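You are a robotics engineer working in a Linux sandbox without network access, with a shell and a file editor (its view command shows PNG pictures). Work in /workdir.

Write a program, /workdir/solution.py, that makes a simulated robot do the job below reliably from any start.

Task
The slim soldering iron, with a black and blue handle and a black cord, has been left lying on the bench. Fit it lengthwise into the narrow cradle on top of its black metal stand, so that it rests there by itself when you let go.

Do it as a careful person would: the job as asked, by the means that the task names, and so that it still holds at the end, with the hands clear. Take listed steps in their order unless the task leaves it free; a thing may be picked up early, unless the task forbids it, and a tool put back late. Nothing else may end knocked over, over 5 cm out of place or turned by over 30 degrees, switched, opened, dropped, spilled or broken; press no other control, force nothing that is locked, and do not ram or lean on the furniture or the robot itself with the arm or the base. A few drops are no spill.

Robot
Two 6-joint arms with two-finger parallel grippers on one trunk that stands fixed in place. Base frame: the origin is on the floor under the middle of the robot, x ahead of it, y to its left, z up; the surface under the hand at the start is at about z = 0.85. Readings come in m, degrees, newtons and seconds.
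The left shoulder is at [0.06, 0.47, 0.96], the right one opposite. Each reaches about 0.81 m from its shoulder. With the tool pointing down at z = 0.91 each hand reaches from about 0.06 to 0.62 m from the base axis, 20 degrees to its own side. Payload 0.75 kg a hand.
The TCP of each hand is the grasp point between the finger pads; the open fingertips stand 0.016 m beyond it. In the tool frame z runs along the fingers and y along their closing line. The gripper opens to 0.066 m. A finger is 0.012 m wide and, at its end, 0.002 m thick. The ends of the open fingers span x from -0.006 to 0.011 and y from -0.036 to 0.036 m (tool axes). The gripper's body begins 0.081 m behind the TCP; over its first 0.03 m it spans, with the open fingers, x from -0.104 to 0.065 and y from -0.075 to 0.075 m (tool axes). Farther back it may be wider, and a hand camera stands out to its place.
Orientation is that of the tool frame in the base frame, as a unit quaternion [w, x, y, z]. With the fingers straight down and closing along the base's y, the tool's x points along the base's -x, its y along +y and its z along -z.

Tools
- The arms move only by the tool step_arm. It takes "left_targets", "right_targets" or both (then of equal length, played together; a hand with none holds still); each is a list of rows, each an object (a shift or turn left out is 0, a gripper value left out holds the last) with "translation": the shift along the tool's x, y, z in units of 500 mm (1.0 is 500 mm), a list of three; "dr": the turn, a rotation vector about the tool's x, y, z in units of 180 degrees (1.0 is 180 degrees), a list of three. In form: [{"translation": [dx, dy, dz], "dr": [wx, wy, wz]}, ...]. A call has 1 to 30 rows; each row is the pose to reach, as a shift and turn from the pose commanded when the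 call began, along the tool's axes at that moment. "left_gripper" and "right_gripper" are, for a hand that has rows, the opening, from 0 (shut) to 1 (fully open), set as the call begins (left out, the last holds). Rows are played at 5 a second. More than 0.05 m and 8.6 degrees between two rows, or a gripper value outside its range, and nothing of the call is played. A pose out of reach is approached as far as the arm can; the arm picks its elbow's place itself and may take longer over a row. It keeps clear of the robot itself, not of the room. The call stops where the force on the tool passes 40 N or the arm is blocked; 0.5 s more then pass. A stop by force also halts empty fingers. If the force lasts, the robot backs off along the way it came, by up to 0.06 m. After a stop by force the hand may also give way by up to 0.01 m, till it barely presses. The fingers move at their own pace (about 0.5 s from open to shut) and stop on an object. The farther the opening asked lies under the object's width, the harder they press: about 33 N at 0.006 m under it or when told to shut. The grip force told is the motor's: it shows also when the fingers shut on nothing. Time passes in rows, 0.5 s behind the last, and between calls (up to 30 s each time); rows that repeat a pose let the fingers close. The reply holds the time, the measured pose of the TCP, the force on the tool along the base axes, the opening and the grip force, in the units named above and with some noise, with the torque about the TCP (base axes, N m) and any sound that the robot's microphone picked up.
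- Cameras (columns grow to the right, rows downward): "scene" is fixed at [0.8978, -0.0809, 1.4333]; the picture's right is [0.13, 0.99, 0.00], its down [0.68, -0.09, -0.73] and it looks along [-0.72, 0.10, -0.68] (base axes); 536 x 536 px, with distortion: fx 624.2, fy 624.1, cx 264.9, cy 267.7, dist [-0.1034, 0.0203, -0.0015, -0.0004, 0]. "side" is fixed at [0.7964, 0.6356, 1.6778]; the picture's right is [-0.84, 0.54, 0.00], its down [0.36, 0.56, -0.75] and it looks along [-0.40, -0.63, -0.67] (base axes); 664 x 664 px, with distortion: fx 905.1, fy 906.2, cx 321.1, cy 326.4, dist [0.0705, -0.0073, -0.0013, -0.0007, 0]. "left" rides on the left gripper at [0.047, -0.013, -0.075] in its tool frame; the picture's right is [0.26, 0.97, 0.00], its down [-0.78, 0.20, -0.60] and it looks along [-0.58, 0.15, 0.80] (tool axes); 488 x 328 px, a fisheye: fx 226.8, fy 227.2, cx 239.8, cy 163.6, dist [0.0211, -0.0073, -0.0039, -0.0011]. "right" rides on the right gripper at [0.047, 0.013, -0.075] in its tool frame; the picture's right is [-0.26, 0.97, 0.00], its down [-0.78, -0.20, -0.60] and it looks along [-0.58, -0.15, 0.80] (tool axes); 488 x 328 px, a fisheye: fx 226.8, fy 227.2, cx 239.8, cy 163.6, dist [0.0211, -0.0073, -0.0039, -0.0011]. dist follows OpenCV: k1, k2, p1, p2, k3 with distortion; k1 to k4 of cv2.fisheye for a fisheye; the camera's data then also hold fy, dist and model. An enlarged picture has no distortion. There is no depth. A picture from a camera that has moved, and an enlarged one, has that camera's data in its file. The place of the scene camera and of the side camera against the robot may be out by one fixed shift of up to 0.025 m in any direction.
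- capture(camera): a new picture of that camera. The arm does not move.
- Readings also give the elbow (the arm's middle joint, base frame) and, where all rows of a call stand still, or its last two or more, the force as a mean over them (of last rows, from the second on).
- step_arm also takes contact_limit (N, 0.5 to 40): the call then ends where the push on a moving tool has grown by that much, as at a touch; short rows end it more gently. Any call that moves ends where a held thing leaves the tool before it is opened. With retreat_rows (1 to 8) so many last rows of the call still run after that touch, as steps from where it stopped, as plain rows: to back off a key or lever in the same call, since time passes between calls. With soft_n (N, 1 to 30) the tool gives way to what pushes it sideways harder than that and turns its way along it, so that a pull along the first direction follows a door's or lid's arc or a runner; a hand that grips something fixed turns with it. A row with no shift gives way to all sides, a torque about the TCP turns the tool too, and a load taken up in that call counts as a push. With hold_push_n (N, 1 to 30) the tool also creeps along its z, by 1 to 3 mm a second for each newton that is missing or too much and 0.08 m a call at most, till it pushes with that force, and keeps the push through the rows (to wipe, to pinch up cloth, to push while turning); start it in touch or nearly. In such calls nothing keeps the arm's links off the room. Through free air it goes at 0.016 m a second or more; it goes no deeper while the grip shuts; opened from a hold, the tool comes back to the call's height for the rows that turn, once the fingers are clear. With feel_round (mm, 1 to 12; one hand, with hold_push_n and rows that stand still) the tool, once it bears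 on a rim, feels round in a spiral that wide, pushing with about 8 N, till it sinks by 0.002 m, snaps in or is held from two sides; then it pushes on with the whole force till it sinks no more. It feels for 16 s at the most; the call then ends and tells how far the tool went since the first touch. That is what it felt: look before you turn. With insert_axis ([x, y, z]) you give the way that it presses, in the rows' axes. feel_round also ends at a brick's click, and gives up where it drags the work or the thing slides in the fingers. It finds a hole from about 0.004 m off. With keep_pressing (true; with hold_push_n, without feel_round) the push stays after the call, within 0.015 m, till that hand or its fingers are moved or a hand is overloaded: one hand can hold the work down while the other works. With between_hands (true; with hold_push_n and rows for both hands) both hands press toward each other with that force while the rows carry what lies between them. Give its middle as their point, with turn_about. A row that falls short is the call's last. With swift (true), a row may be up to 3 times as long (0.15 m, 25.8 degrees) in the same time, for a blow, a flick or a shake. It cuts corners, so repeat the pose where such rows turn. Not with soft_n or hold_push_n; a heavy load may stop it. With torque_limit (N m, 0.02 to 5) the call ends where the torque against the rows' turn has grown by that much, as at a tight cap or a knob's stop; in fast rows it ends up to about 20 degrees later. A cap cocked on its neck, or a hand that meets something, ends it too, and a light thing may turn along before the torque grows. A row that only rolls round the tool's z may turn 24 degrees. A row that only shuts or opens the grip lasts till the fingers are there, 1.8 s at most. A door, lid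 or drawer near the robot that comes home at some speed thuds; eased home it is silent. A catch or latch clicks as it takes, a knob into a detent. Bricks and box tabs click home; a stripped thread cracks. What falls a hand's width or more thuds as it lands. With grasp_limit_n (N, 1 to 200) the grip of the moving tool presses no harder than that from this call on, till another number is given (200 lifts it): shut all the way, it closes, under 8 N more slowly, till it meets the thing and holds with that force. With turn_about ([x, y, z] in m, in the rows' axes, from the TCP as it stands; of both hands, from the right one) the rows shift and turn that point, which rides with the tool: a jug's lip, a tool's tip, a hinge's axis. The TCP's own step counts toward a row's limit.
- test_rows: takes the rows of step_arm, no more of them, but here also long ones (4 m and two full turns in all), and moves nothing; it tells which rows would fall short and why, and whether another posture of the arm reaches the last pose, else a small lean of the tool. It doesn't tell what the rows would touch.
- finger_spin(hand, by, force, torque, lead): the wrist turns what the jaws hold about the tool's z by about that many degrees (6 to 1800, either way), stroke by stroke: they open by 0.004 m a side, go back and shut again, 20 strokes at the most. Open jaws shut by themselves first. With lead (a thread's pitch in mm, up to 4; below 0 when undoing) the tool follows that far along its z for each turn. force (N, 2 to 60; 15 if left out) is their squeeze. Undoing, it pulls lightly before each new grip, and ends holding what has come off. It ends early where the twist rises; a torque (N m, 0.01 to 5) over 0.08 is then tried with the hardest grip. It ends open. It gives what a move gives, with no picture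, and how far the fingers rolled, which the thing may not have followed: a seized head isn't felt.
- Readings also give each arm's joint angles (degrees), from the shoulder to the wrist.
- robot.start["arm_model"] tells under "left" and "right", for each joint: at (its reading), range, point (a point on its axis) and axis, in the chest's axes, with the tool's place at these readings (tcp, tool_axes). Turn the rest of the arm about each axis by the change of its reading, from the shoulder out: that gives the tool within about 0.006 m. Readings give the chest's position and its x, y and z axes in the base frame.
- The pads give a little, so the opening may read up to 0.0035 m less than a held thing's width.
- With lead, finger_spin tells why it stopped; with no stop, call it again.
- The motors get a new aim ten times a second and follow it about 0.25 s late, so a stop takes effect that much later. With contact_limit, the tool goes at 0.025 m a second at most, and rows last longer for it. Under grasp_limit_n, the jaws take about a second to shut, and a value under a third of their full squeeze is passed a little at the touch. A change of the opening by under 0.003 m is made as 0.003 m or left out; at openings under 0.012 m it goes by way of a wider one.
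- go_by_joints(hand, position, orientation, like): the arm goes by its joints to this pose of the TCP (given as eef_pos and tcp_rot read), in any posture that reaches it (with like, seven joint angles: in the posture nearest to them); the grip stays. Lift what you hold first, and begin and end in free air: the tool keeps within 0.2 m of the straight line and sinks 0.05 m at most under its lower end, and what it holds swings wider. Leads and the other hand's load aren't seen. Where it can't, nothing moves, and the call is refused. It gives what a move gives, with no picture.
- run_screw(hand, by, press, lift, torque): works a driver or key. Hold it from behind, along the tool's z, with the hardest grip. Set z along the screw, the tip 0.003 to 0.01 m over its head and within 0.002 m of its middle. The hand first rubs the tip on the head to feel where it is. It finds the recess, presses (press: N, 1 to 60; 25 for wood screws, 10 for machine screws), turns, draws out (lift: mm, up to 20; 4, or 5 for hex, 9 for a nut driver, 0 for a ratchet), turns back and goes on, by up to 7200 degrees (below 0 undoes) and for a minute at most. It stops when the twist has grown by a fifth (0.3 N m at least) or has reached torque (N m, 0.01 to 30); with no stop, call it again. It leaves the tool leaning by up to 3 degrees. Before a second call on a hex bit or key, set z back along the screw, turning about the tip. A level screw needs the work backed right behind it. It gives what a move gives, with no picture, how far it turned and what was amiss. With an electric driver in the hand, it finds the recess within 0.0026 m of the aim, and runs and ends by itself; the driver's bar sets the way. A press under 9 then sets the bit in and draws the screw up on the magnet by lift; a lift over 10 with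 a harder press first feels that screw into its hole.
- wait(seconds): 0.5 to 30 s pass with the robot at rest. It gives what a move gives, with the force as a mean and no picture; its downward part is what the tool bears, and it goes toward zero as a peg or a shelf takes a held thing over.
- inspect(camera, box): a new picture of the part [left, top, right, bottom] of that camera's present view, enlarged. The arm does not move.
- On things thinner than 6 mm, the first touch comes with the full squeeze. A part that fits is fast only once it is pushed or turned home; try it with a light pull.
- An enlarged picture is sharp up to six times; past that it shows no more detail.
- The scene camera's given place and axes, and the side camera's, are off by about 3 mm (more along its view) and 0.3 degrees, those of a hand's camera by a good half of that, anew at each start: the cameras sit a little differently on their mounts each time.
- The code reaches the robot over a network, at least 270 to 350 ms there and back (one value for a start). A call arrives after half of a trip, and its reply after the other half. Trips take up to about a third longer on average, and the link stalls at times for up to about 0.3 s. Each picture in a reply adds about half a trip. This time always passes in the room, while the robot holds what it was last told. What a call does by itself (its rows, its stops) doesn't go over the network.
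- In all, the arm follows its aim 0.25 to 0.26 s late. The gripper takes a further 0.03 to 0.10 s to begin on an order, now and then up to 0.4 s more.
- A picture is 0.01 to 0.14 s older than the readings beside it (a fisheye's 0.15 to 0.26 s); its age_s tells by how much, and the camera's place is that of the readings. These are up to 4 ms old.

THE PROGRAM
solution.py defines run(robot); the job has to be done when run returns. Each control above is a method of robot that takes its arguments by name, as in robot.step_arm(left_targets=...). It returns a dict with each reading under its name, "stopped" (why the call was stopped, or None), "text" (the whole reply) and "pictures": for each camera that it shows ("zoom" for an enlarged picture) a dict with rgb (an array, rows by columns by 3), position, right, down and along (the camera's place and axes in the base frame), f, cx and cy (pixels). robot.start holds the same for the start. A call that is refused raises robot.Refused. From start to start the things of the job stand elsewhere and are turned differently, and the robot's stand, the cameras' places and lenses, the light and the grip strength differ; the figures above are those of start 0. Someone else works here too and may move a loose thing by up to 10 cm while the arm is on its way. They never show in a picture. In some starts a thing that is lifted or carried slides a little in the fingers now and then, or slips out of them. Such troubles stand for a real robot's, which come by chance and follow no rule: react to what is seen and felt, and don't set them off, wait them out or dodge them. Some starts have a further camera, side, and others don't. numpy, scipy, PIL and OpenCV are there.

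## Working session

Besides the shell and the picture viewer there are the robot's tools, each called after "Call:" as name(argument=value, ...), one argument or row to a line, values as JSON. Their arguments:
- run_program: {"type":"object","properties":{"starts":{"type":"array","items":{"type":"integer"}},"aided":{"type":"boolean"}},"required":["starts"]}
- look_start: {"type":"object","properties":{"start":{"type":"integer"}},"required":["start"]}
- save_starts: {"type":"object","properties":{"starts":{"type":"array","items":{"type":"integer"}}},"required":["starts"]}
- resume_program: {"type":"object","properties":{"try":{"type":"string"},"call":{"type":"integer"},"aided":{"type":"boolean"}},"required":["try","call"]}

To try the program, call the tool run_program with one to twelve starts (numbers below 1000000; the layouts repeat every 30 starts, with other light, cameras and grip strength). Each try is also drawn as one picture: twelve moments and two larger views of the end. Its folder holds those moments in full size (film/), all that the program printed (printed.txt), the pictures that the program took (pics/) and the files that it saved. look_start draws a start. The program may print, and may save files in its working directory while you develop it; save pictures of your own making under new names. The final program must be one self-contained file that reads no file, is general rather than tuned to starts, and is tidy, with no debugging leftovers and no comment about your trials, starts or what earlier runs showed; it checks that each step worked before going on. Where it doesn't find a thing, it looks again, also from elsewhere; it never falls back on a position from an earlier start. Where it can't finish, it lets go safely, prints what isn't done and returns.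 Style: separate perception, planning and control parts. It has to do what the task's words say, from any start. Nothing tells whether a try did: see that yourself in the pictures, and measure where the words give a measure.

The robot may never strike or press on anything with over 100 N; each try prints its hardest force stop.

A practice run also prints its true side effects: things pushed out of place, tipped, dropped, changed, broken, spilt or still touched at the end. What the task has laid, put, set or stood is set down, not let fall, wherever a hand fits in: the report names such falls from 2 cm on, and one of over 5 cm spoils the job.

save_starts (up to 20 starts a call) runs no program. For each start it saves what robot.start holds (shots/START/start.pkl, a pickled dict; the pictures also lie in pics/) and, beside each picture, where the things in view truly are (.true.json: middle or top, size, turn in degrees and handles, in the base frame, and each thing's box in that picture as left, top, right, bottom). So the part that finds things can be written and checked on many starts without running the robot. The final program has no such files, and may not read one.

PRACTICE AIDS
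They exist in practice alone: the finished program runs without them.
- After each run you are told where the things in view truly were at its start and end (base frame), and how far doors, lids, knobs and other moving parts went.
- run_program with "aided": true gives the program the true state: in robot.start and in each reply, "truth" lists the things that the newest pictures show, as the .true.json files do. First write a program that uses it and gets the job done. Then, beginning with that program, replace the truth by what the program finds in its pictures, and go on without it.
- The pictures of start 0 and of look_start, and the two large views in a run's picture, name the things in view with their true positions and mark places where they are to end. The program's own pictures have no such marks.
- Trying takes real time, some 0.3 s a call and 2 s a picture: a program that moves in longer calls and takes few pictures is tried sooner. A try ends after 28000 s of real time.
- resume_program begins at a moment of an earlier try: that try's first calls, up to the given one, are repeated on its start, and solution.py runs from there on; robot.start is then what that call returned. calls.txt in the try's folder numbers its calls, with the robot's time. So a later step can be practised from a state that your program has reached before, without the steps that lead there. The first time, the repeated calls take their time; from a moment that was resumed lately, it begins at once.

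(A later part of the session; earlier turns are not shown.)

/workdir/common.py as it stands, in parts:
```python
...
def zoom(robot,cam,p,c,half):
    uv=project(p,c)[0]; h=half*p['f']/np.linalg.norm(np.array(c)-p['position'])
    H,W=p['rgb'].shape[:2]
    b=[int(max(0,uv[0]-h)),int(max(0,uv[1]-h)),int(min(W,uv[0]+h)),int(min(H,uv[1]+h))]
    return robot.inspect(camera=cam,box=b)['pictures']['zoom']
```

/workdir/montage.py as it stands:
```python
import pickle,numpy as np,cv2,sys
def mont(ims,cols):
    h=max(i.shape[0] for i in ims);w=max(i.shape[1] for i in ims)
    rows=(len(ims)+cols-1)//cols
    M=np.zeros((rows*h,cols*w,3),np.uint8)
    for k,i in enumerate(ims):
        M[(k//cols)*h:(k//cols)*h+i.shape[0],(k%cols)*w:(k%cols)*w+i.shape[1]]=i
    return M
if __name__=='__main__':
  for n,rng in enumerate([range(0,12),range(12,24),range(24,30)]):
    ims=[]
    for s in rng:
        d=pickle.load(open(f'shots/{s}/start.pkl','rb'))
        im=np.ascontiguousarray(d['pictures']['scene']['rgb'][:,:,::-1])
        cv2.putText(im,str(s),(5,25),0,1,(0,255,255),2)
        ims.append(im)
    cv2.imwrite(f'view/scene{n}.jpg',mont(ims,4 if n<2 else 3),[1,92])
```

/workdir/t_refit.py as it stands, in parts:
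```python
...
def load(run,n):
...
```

```bash
cd /workdir && grep -n "fit" runs/026_start1/log.txt | cut -c1-120; grep "seat\|station\|go1" runs/026_start1/log.txt | head -12 | cut -c1-220; sed -n 32,50p runs/019_start1/log.txt | cut -c1-220; python3 - <<'E'
import cv2,glob,numpy as np
fs=sorted(glob.glob('/workdir/runs/026_start1/pics/*zoom.png'))[:6]
ims=[cv2.resize(cv2.imread(f),(640,640)) for f in fs]
ims=[np.clip((i/255.)**0.6*255,0,255).astype('uint8') for i in ims]
cv2.imwrite('/workdir/view/pics.png',np.vstack([np.hstack(ims[0::2]),np.hstack(ims[1::2])]))
E
```

```text
2: fit1 c4 t89 sc.st=0.83/0.79 sc.ir=0.88/0.84 si.st=0.75/0.63 si.irx0.45/0.83 le.st=0.70/0.47 le.ir=0.64/0.36
6: fit2 c8 t95 sc.st=0.82/0.79 sc.ir=0.86/0.85 si.st=0.77/0.64 si.irx0.40/0.78 le.st=0.69/0.44 le.ir=0.63/0.42
10: fit3 c12 t101 sc.st=0.84/0.81 sc.ir=0.85/0.81 si.st=0.78/0.61 si.irx0.43/0.70 le.st=0.68/0.44 le.ir=0.67/0.46
14: fit4 c17 t110 sc.st=0.88/0.78 sc.ir=0.91/0.82 si.st=0.74/0.61 si.ir=0.76/0.81 le.st=0.75/0.46 le.ir=0.77/0.54
19: fit5 c23 t119 sc.st=0.87/0.82 sc.ir=0.93/0.81 si.st=0.80/0.63 si.ir=0.72/0.81 le.st=0.62/0.46 le.ir=0.53/0.60
23: fit6 c27 t125 sc.st=0.78/0.83 sc.ir=0.88/0.89 si.st=0.79/0.60 si.ir=0.77/0.63 le.st=0.55/0.58 le.irx0.49/0.46
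27: fit7 c32 t140 sc.st=0.84/0.80 sc.ir=0.92/0.83 si.st=0.79/0.64 si.ir=0.75/0.71 le.st=0.63/0.40 le.ir=0.60/0.49
35: fit8 c39 t159 sc.st=0.85/0.84 sc.ir=0.91/0.86 si.st=0.81/0.58 si.ir=0.76/0.65
       l go1 [-0.   7.6  0. ] 0.0 off [-2.6 -1.4  1.6] 0.5 F[ 19 -23  -4] el 56 wr 127
     iron [511.7 -24.9 895.9] y-89.8 t0.6 err [-15.1   9.2   3.9][-3.4  1.3  1.9] w 11.0 station 4.7 y -0.0 depth 6.8 pitch -30.6 skew 0.8 dd 0.5
     seat 0.1 y[-0.7 -0.6] z[2.9 2.4] sd[0.3 0.2 0.5] stand [512.4 -24.8 850. ] y-89.7 t-0.0
       l go1 [-0.   5.1  0. ] 0.0 off [-0.4  0.4  0.6] 0.2 F[ 18 -22  -3] el 58 wr 126
     iron [511.5 -19.2 896.4] y-89.9 t0.9 err [-14.9   9.1   3.8][-3.4  1.3  2. ] w 11.0 station 5.0 y 0.0 depth 6.7 pitch -30.3 skew 0.8 dd 0.5
     seat -0.1 y[-0.1 -0.6] z[3.5 2.8] sd[0.3 0.2 0.5] stand [511.9 -19.3 850. ] y-90.5 t-0.0
       l go1 [0.  4.9 0. ] 0.0 off [ 0.4 -0.6  1.5] 0.2 F[ 12 -16  -4] el 60 wr 126
     iron [512.  -14.8 898.4] y-89.8 t0.9 err [-15.2   9.4   4.1][-2.8  1.2  2.1] w 11.0 station 4.7 y -0.4 depth 6.7 pitch -29.8 skew 0.7 dd 0.5
     seat -2.0 y[ 0.6 -0.3] z[5.5 4.8] sd[0.3 0.2 0.5] stand [511.9 -16.8 850. ] y-91.0 t-0.0
       l go1 [-15.7  17.8  25.7] 0.0 off [ 0.2 -0.2 -0.6] 0.1 F[ 16 -18  -1] el 68 wr 125
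     iron [513.1 -12.8 896.1] y-90.9 t6.2 err [-15.9   9.7   5.6][-2.5  1.6  2.5] w 28.1 station 6.3 y 1.7 depth -32.1 pitch -24.2 skew -0.9 dd 0.5
     seat -3.5 y[1.  0.8] z[5.6 0.8] sd[0.2 0.2 0.3] stand [512.1 -16.4 850. ] y-91.2 t-0.1
> seat c36
       l go12 [ -89.  -153.    52.3] 45.4 off [ 1.5  2.9 -3.4] 0.9 F[ 4 -2  5] el 48 wr 128
 fit11 c40 t66 sc.st=0.90/0.72 sc.ir=0.94/0.86 si.st=0.67/0.56 si.ir=0.66/0.84 le.stx0.49/0.38 le.ir=0.78/0.69
     iron [514.4 -28.3 936.2] y-88.9 t1.0 err [-15.1   8.6   3.8][-1.9  1.6  2.4] w 11.0 station 4.4 y 0.8 depth 6.9 pitch -28.8 skew 0.6 dd 1.5
     seat -0.4 y[0.9 0.2] z[43.2 42.4] sd[0.3 0.2 0.3] stand [514.  -28.7 850. ] y-89.9 t-0.1 TRUE 1.3 y[1.1 0.3] z42.7 st-90
       l go1 [ -0.7  -2.5 -15.9] 2.0 off [ 0.2 -0.1 -1.3] 0.5 F[-2  2  4] el 49 wr 127
 fit12 c44 t72 sc.st=0.84/0.68 sc.ir=0.99/0.83 si.st=0.75/0.72 si.ir=0.50/0.84 le.st=0.61/0.35 le.ir=0.73/0.61
     iron [514.4 -30.5 918.7] y-89.9 t-0.2 err [-15.1   9.1   2.9][-3.5  1.6  1.7] w 11.0 station 4.3 y 0.3 depth 7.3 pitch -30.7 skew 0.9 dd 0.7
     seat 1.8 y[0.4 0.4] z[25.4 25.5] sd[0.2 0.2 0.3] stand [514.  -28.7 850. ] y-89.9 t-0.1 TRUE 3.4 y[0. 0.] z25.7 st-90
       l go1 [ -0.4  -0.2 -17.4] 0.2 off [ 0.5 -0.4  0.4] 0.2 F[ 4 -3  4] el 50 wr 127
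 fit13 c48 t78 sc.st=0.87/0.79 sc.ir=0.93/0.87 si.st=0.77/0.64 si.irx0.19/0.20 le.st=0.66/0.48 le.ir=0.66/0.61
     iron [514.6 -31.2 901.9] y-89.9 t0.1 err [-14.9   9.1   3.5][-3.3  1.6  1.9] w 11.0 station 4.3 y 0.5 depth 6.9 pitch -30.1 skew 0.8 dd 0.6
     seat 2.3 y[0.7 0.8] z[8.7 8.6] sd[0.3 0.2 0.5] stand [513.9 -28.9 850. ] y-89.9 t-0.1 TRUE 3.4 y[1. 1.] z7.7 st-90
       l go1 [ -0.7   0.3 -10.1] 0.2 off [ 0.3 -0.7  1.6] 1.3 F[ 18 -19   1] el 53 wr 128
 fit14 c52 t84 sc.st=0.83/0.81 sc.ir=0.94/0.88 si.st=0.78/0.58 si.irx0.42/0.75 le.st=0.66/0.44 le.ir=0.63/0.39
     iron [514.3 -31.5 893.9] y-89.7 t0.6 err [-15.1   9.3   3.8][-3.4  1.4  1.9] w 11.0 station 4.3 y 0.3 depth 6.8 pitch -30.1 skew 0.7 dd 0.6
     seat 2.6 y[0.5 0.3] z[0.8 0.3] sd[0.3 0.2 0.5] stand [513.9 -28.9 850. ] y-89.9 t-0.1 TRUE 4.5 y[ 0.1 -0.7] z0.7 st-90
> let_go c52
       l go1 [-13.4  15.3  22.1] 0.0 off [-0.4  0.2  6.2] 0.4 F[ 19 -19  -1] el 61 wr 128
```

View /workdir/view/pics.png

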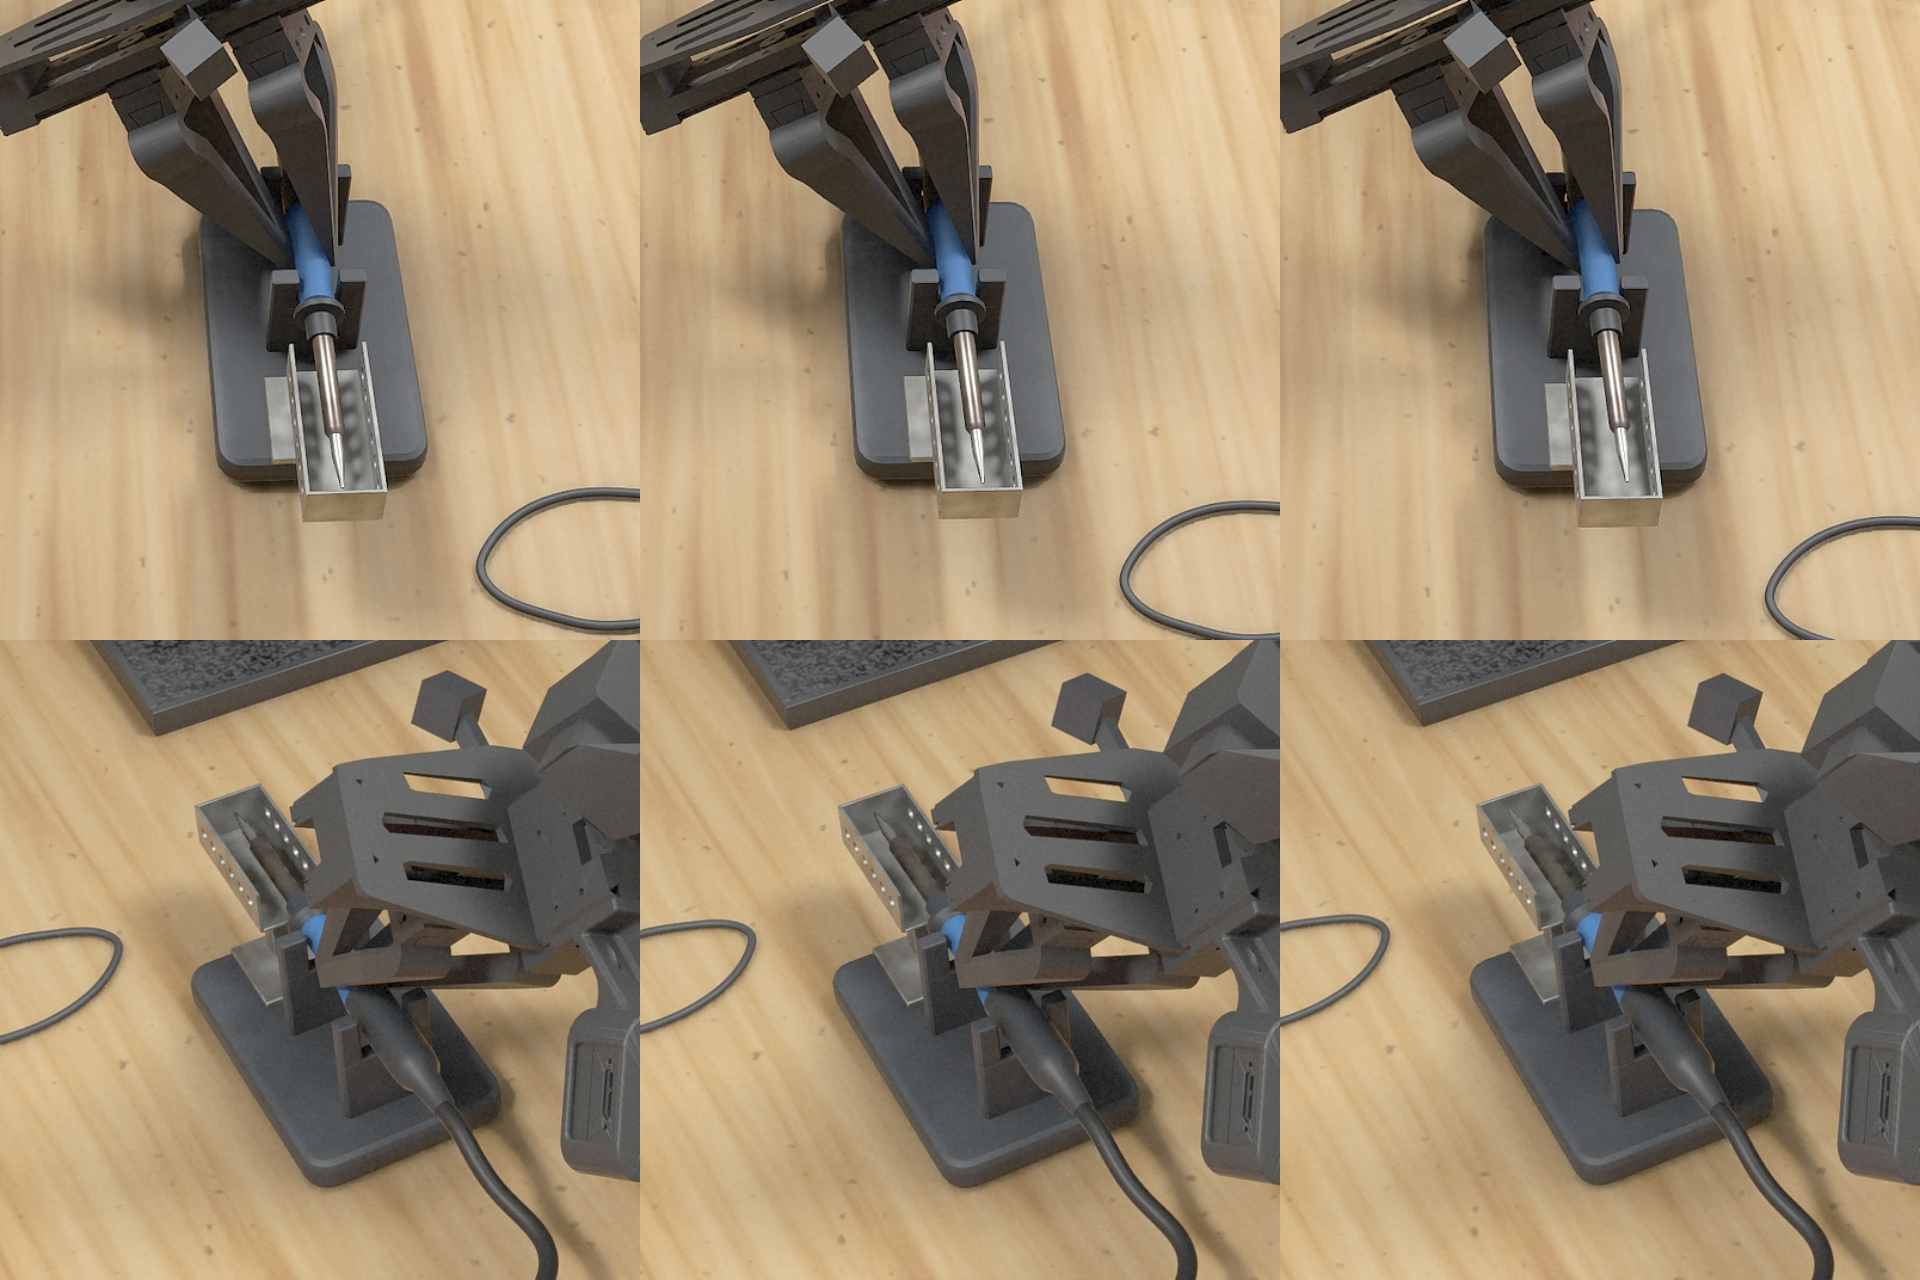

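```bash
cd /workdir && cat > t_spring.py <<'E'
import glob,re,sys,numpy as np
for pre in sys.argv[1:]:
  for d in sorted(glob.glob(f'runs/{pre}*'),key=lambda d:(d[:8],int(d.split('start')[1].split('_')[0]))):
    try: L=open(d+'/log.txt').read().split('\n')
    except: continue
    first=None;goal=None;out=[];wait=False
    for l in L:
        m=re.match(r"PLAN \('(\w+)'.*'\[(.*?)\] y(\S+)",l)
        if m and not wait: goal=(np.array(m.group(2).split(),float)[:2],float(m.group(3)))
        if l.startswith('> set_down'): wait=1
        if wait==1 and l.startswith('PLAN'): wait=2
        m=re.match(r"\s+iron \[(.*?)\] y(\S+)",l)
        if m:
            p=(np.array(m.group(1).split(),float)[:2],float(m.group(2)))
            if first is None: first=p
            if wait==2:
                out.append(f'G{goal[0].round()}{goal[1]:.0f} -> d{(p[0]-goal[0]).round()} {(p[1]-goal[1]+180)%360-180:.0f}'); wait=False
    if out: print(d[5:],first[0].round(),round(first[1]),'|',' | '.join(out))
E
python3 t_spring.py 016 017 018; grep -n "F\[.*el 4[0-9]" runs/018_start27/log.txt | cut -c1-150
```

```text
016_start4 [563.  19.] -173 | G[433. -19.]-158 -> d[52. 16.] -21 | G[433. -19.]-158 -> d[10. -4.] -1
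016_start5 [569.  90.] -122 | G[427. -25.]-135 -> d[42. 21.] -22
016_start6 [549.  64.] 135 | G[405. -23.]-158 -> d[72. 29.] -10 | G[404. -22.]-158 -> d[62. 32.] -10 | G[404. -22.]-158 -> d[42. 19.] -0 | G[404. -22.]-158 -> d[46. 22.] 0 | G[406. -20.]-158 -> d[44. 19.] -1 | G[406. -20.]-158 -> d[39. 17.] -1 | G[407. -19.]-158 -> d[39. 15.] -0 | G[407. -19.]-158 -> d[34. 13.] 0 | G[406. -20.]-135 -> d[30. 26.] -18
016_start8 [540.  18.] -145 | G[484. -67.]-135 -> d[38. 26.] -2
016_start9 [583.   8.] 50 | G[474. -44.]-158 -> d[-58. -16.] -38
016_start10 [476.  36.] -170 | G[434. -24.]158 -> d[26. -7.] 37
016_start11 [628.  91.] 172 | G[476. -13.]180 -> d[71. 15.] 18 | G[476. -48.]-158 -> d[50. 18.] 6
016_start12 [532.  97.] 78 | G[425.  50.]-158 -> d[20. 13.] -24
017_start6 [549.  64.] 135 | G[405. -23.]-158 -> d[65. 25.] -8
017_start14 [564.  78.] 71 | G[418.  56.]-158 -> d[-8. -8.] -31
017_start15 [562.  39.] -83 | G[410.  13.]-112 -> d[ 2. 13.] -21
017_start17 [ 647. -114.] 60 | G[477. -28.]158 -> d[10. 16.] -27
017_start18 [610.  52.] -77 | G[416.  29.]-112 -> d[ 2. 16.] -26
017_start19 [529.   5.] 164 | G[474. -18.]180 -> d[23.  7.] -12
017_start20 [590.  84.] 132 | G[430.  -3.]-158 -> d[70. 30.] -7
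018_start22 [440. 133.] -16 | G[412.  38.]-112 -> d[-16.  -1.] 46
018_start23 [480.  43.] 78 | G[456. -21.]-158 -> d[-68. -39.] -35
018_start25 [498. 104.] -81 | G[432.  -2.]-135 -> d[12. -3.] 25 | G[432.  -2.]-135 -> d[ 16. -10.] 21 | G[431.  -2.]-135 -> d[ 19. -11.] 22 | G[432.  -2.]-135 -> d[11. -5.] 22 | G[432.  -2.]-135 -> d[ 20. -10.] 22
018_start26 [595.  10.] 130 | G[429. -30.]-158 -> d[43. 43.] -50 | G[429. -30.]-158 -> d[35. 16.] -37
018_start27 [455.  51.] 178 | G[425.  25.]-158 -> d[16. 12.] -18
018_start28 [581. 116.] -175 | G[422.   6.]-158 -> d[105.  51.] 1 | G[422.   6.]-158 -> d[97. 50.] 2 | G[422.   5.]-158 -> d[74. 28.] 6 | G[422.   5.]-158 -> d[86. 28.] 8 | G[421. -30.]-135 -> d[64. 91.] -8 | G[422.   5.]-112 -> d[45. 48.] -32
018_start29 [600.  85.] -130 | G[465. -17.]-158 -> d[56. 17.] -3
58:       r go1 [ 11.7   8.1 -17.6] 0.6 off [ 0.2 -1.5 -0.8] 0.6 F[-20 -28  -4] el 46 wr 57
59:       r go1 [-0.2  1.5  0.8] 0.6 off [1.5 0.2 1.1] 0.2 F[ -9 -14  -4] el 45 wr 57
60:       r go1 [-1.5 -0.2 -1.1] 0.2 off [-4.1 -0.5 -5.7] 0.8 F[15 20  3] el 46 wr 57
63:       r go1 [ 6.2  1.3 -1.5] 1.7 off [-0.3  1.8  2.2] 0.6 F[6 8 0] el 47 wr 57
64:       r go1 [ 0.3 -1.8 -2.2] 0.6 off [ 0.1  0.3 -2.2] 0.4 F[15 22  2] el 47 wr 57
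65:       r go1 [ -0.1  -0.3 -13.8] 0.4 off [ 1.1 -0.   5.7] 0.4 F[2 4 7] el 48 wr 57
66:       r go1 [ 0.   0.  -4.7] 0.0 off [0.2 0.1 4.6] 0.5 F[13 20  9] el 49 wr 58
67:       r go1 [ 0.  0. 32.] 0.0 off [ -1.1  -1.1 -10.1] 1.3 F[ -2  -2 -10] el 45 wr 57
68:       r go1 [ 1.1  1.1 10.1] 1.3 off [0.8 0.4 1.1] 0.1 F[24 32  0] el 45 wr 57
```

```bash
cd /workdir && python3 - <<'E'
import pickle
print([ (s,[c for c in pickle.load(open(f'shots/{s}/start.pkl','rb'))['pictures'] if c in('side',)]) for s in range(30)])
E
sed -n '/> let_go/,$p' runs/017_start6/log.txt | tail -32 | cut -c1-200; cat lib.py; cat t_plan.py
```

```text
[(0, ['side']), (1, ['side']), (2, ['side']), (3, ['side']), (4, ['side']), (5, ['side']), (6, ['side']), (7, ['side']), (8, ['side']), (9, ['side']), (10, ['side']), (11, ['side']), (12, ['side']), (13, ['side']), (14, ['side']), (15, ['side']), (16, ['side']), (17, ['side']), (18, ['side']), (19, ['side']), (20, ['side']), (21, ['side']), (22, ['side']), (23, ['side']), (24, ['side']), (25, ['side']), (26, ['side']), (27, ['side']), (28, ['side']), (29, ['side'])]
       r go1 [-0.1 -0.6 -8.9] 0.3 off [0.8 0.3 1.1] 0.5 F[13  8  3] el 69 wr -69
 fit23 c91 t157 sc.st=0.84/0.60 sc.irx0.00/0.00 si.stx0.00/0.00 si.irx0.00/0.00 ri.st=0.81/0.70 ri.ir=0.70/0.69
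     iron [465.7 -99.4 894. ] y-89.9 t-0.2 err [-21.1  -5.6  -0.5][-0.2 -2.8 -0. ] w 13.9 station -8.8 y -2.2 depth 0.9 pitch 28.8 skew 1.7 dd 0.5
     seat 1.0 y[1.  1.2] z[0.6 0.8] sd[0.8 0.3 0.7] stand [464.6 -98.4 850. ] y-89.7 t0.1 TRUE 1.9 y[1. 1.] z0.7 st-90
> let_go c91
       r go1 [  0.1 -14.6  26.2] 0.0 off [-2.3  0.4 -0.1] 0.7 F[11  8 -3] el 70 wr -70
       r go1 [  0.3 -19.4  35. ] 0.0 off [-0.1  0.7  1.5] 0.5 F[-1  1 -8] el 69 wr -69
       r go18 [-181.8 -207.6   80.1] 67.6 off [-2.  -1.2  2.2] 0.9 F[11  8  3] el 107 wr -3
> survey c95
 fit24 c97 t172 sc.st=0.81/0.60 sc.irx0.23/0.31 si.stx0.00/0.00 si.irx0.00/0.00
     iron [465.7 -99.4 894. ] y-89.9 t-0.2
     seat 4.4 y[ -3.2 -10.4] z[0.7 0.8] sd[6.2 6.1 6. ] stand [472.4 -96.  850. ] y-99.2 t0.0 TRUE -0.4 y[-1.   1.3] z1.7 st-99
 fit25 c100 t172 sc.ir=0.66/0.31
 fit26 c100 t172 sc.irx0.30/0.00
 fit27 c101 t172 sc.irx0.00/0.00
 fit28 c101 t172 sc.irx0.00/0.00
 fit29 c101 t172 sc.irx0.00/0.00
 fit30 c102 t172 sc.irx0.00/0.00
 fit31 c103 t172 si.irx0.00/0.00
 fit32 c103 t172 si.irx0.00/0.00
 fit33 c104 t172 si.irx0.00/0.00
 fit34 c104 t172 si.irx0.00/0.00
 fit35 c104 t172 si.irx0.00/0.00
 fit36 c105 t172 si.irx0.00/0.00
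> search_with_hands c105
       r go16 [162.3 219.7 -32.2] 36.2 off [ 2.3 -0.2 -8.2] 0.9 F[-15 -17  -8] el 59 wr 47
 fit37 c107 t187 ri.ir=0.87/0.64
 fit38 c107 t187 ri.ir=0.54/0.23
 fit39 c107 t187 ri.irx0.15/0.13
       r go16 [-162.6 -218.3   38.2] 36.5 off [-2.1  0.8  2.6] 1.2 F[10  6  4] el 107 wr -2
< search_with_hands True
 fit40 c112 t194 sc.st=0.84/0.67 sc.ir=0.82/0.70 si.stx0.00/0.00 si.irx0.00/0.00
import glob
exec(''.join(open(f).read() for f in sorted(glob.glob('/workdir/src/[a-e]_*.py'))))
import pickle,json
np.set_printoptions(precision=2,suppress=True,linewidth=200)
def true_frames(things):
    T={t['name']:t for t in things};o={}
    if 'iron cradle' in T:
        c=T['iron cradle'];o['stand']=flat_pose(c['top'][0],c['top'][1],c['top'][2]-.036,c['yaw']*DEG)
    if 'soldering iron' in T:
        i=T['soldering iron'];R=turn(UP*i['yaw']*DEG)@turn([0,i['tilt']*DEG,0]);o['iron']=pose(R,np.array(i['centre'])-R[:,0]*.016)
    return o
def shot_truth(s):
    return true_frames([t for f in glob.glob(f'/workdir/shots/{s}/pics/*.true.json') for t in json.load(open(f))['things']])
def draw(fit,view,k=1.5,crop=False):
    im=cv2.resize((255*(view.picture['rgb'][:,:,::-1]/255.)**.7).astype(np.uint8),None,fx=k,fy=k,interpolation=cv2.INTER_CUBIC)
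    m=cv2.resize(robot_mask(view,fit.camera(view),fit.bodies(view)),im.shape[1::-1])
    cv2.drawContours(im,cv2.findContours((m<.5).astype(np.uint8),cv2.RETR_LIST,cv2.CHAIN_APPROX_NONE)[0],-1,(255,0,255),1)
    for n in SHAPES:
        if n in fit.frames:
            o=fit.outline(view,n)
            for u,kd in zip((o.pixels+.5)*k-.5,o.kind): cv2.circle(im,(int(u[0]*16),int(u[1]*16)),16,{DARK:(0,255,0),BLUE:(0,0,255),STEEL:(0,255,255)}[kd],-1,cv2.LINE_AA,4)
    return im
from montage import mont
from lib import *
import time,sys,collections
class R: pass
def gdesc(g):
    z=g[:3,2]; roll=np.arctan2(z[1],-z[2]); return f'f{np.sign(g[0,0]):2.0f} p{-np.arcsin(z[0])/DEG:3.0f} r{roll/DEG:3.0f}'
for s in ([int(a) for a in sys.argv[1:]] or range(30)):
    r=R();r.start=pickle.load(open(f'shots/{s}/start.pkl','rb'));j=Job(r);T=shot_truth(s)
    iron=T['iron'];o=f'{s:2d} y{heading(iron)/DEG:5.0f}';t=time.time(); att=collections.Counter()
    for k in range(3):
        m=plan_move(list(j.arms.values()),iron,T['stand'],j.eyes.bare_bench(),att)
        if m is None: o+=' NONE';break
        att[m.kind]+=1
        o+=f' | {m.arm.hand[0]} c{m.cost:.1f} {gdesc(m.grasp)} b{m.arm.kinematics.posture(axis_frame(iron)@m.grasp)[0]/DEG:.0f}'
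        if m.goal is None: break
        iron=m.goal;o+=f' -> {iron[:2,3]-T["stand"][:2,3]} {heading(iron)/DEG:.0f}'
    print(o,round(time.time()-t,1),flush=True)
```

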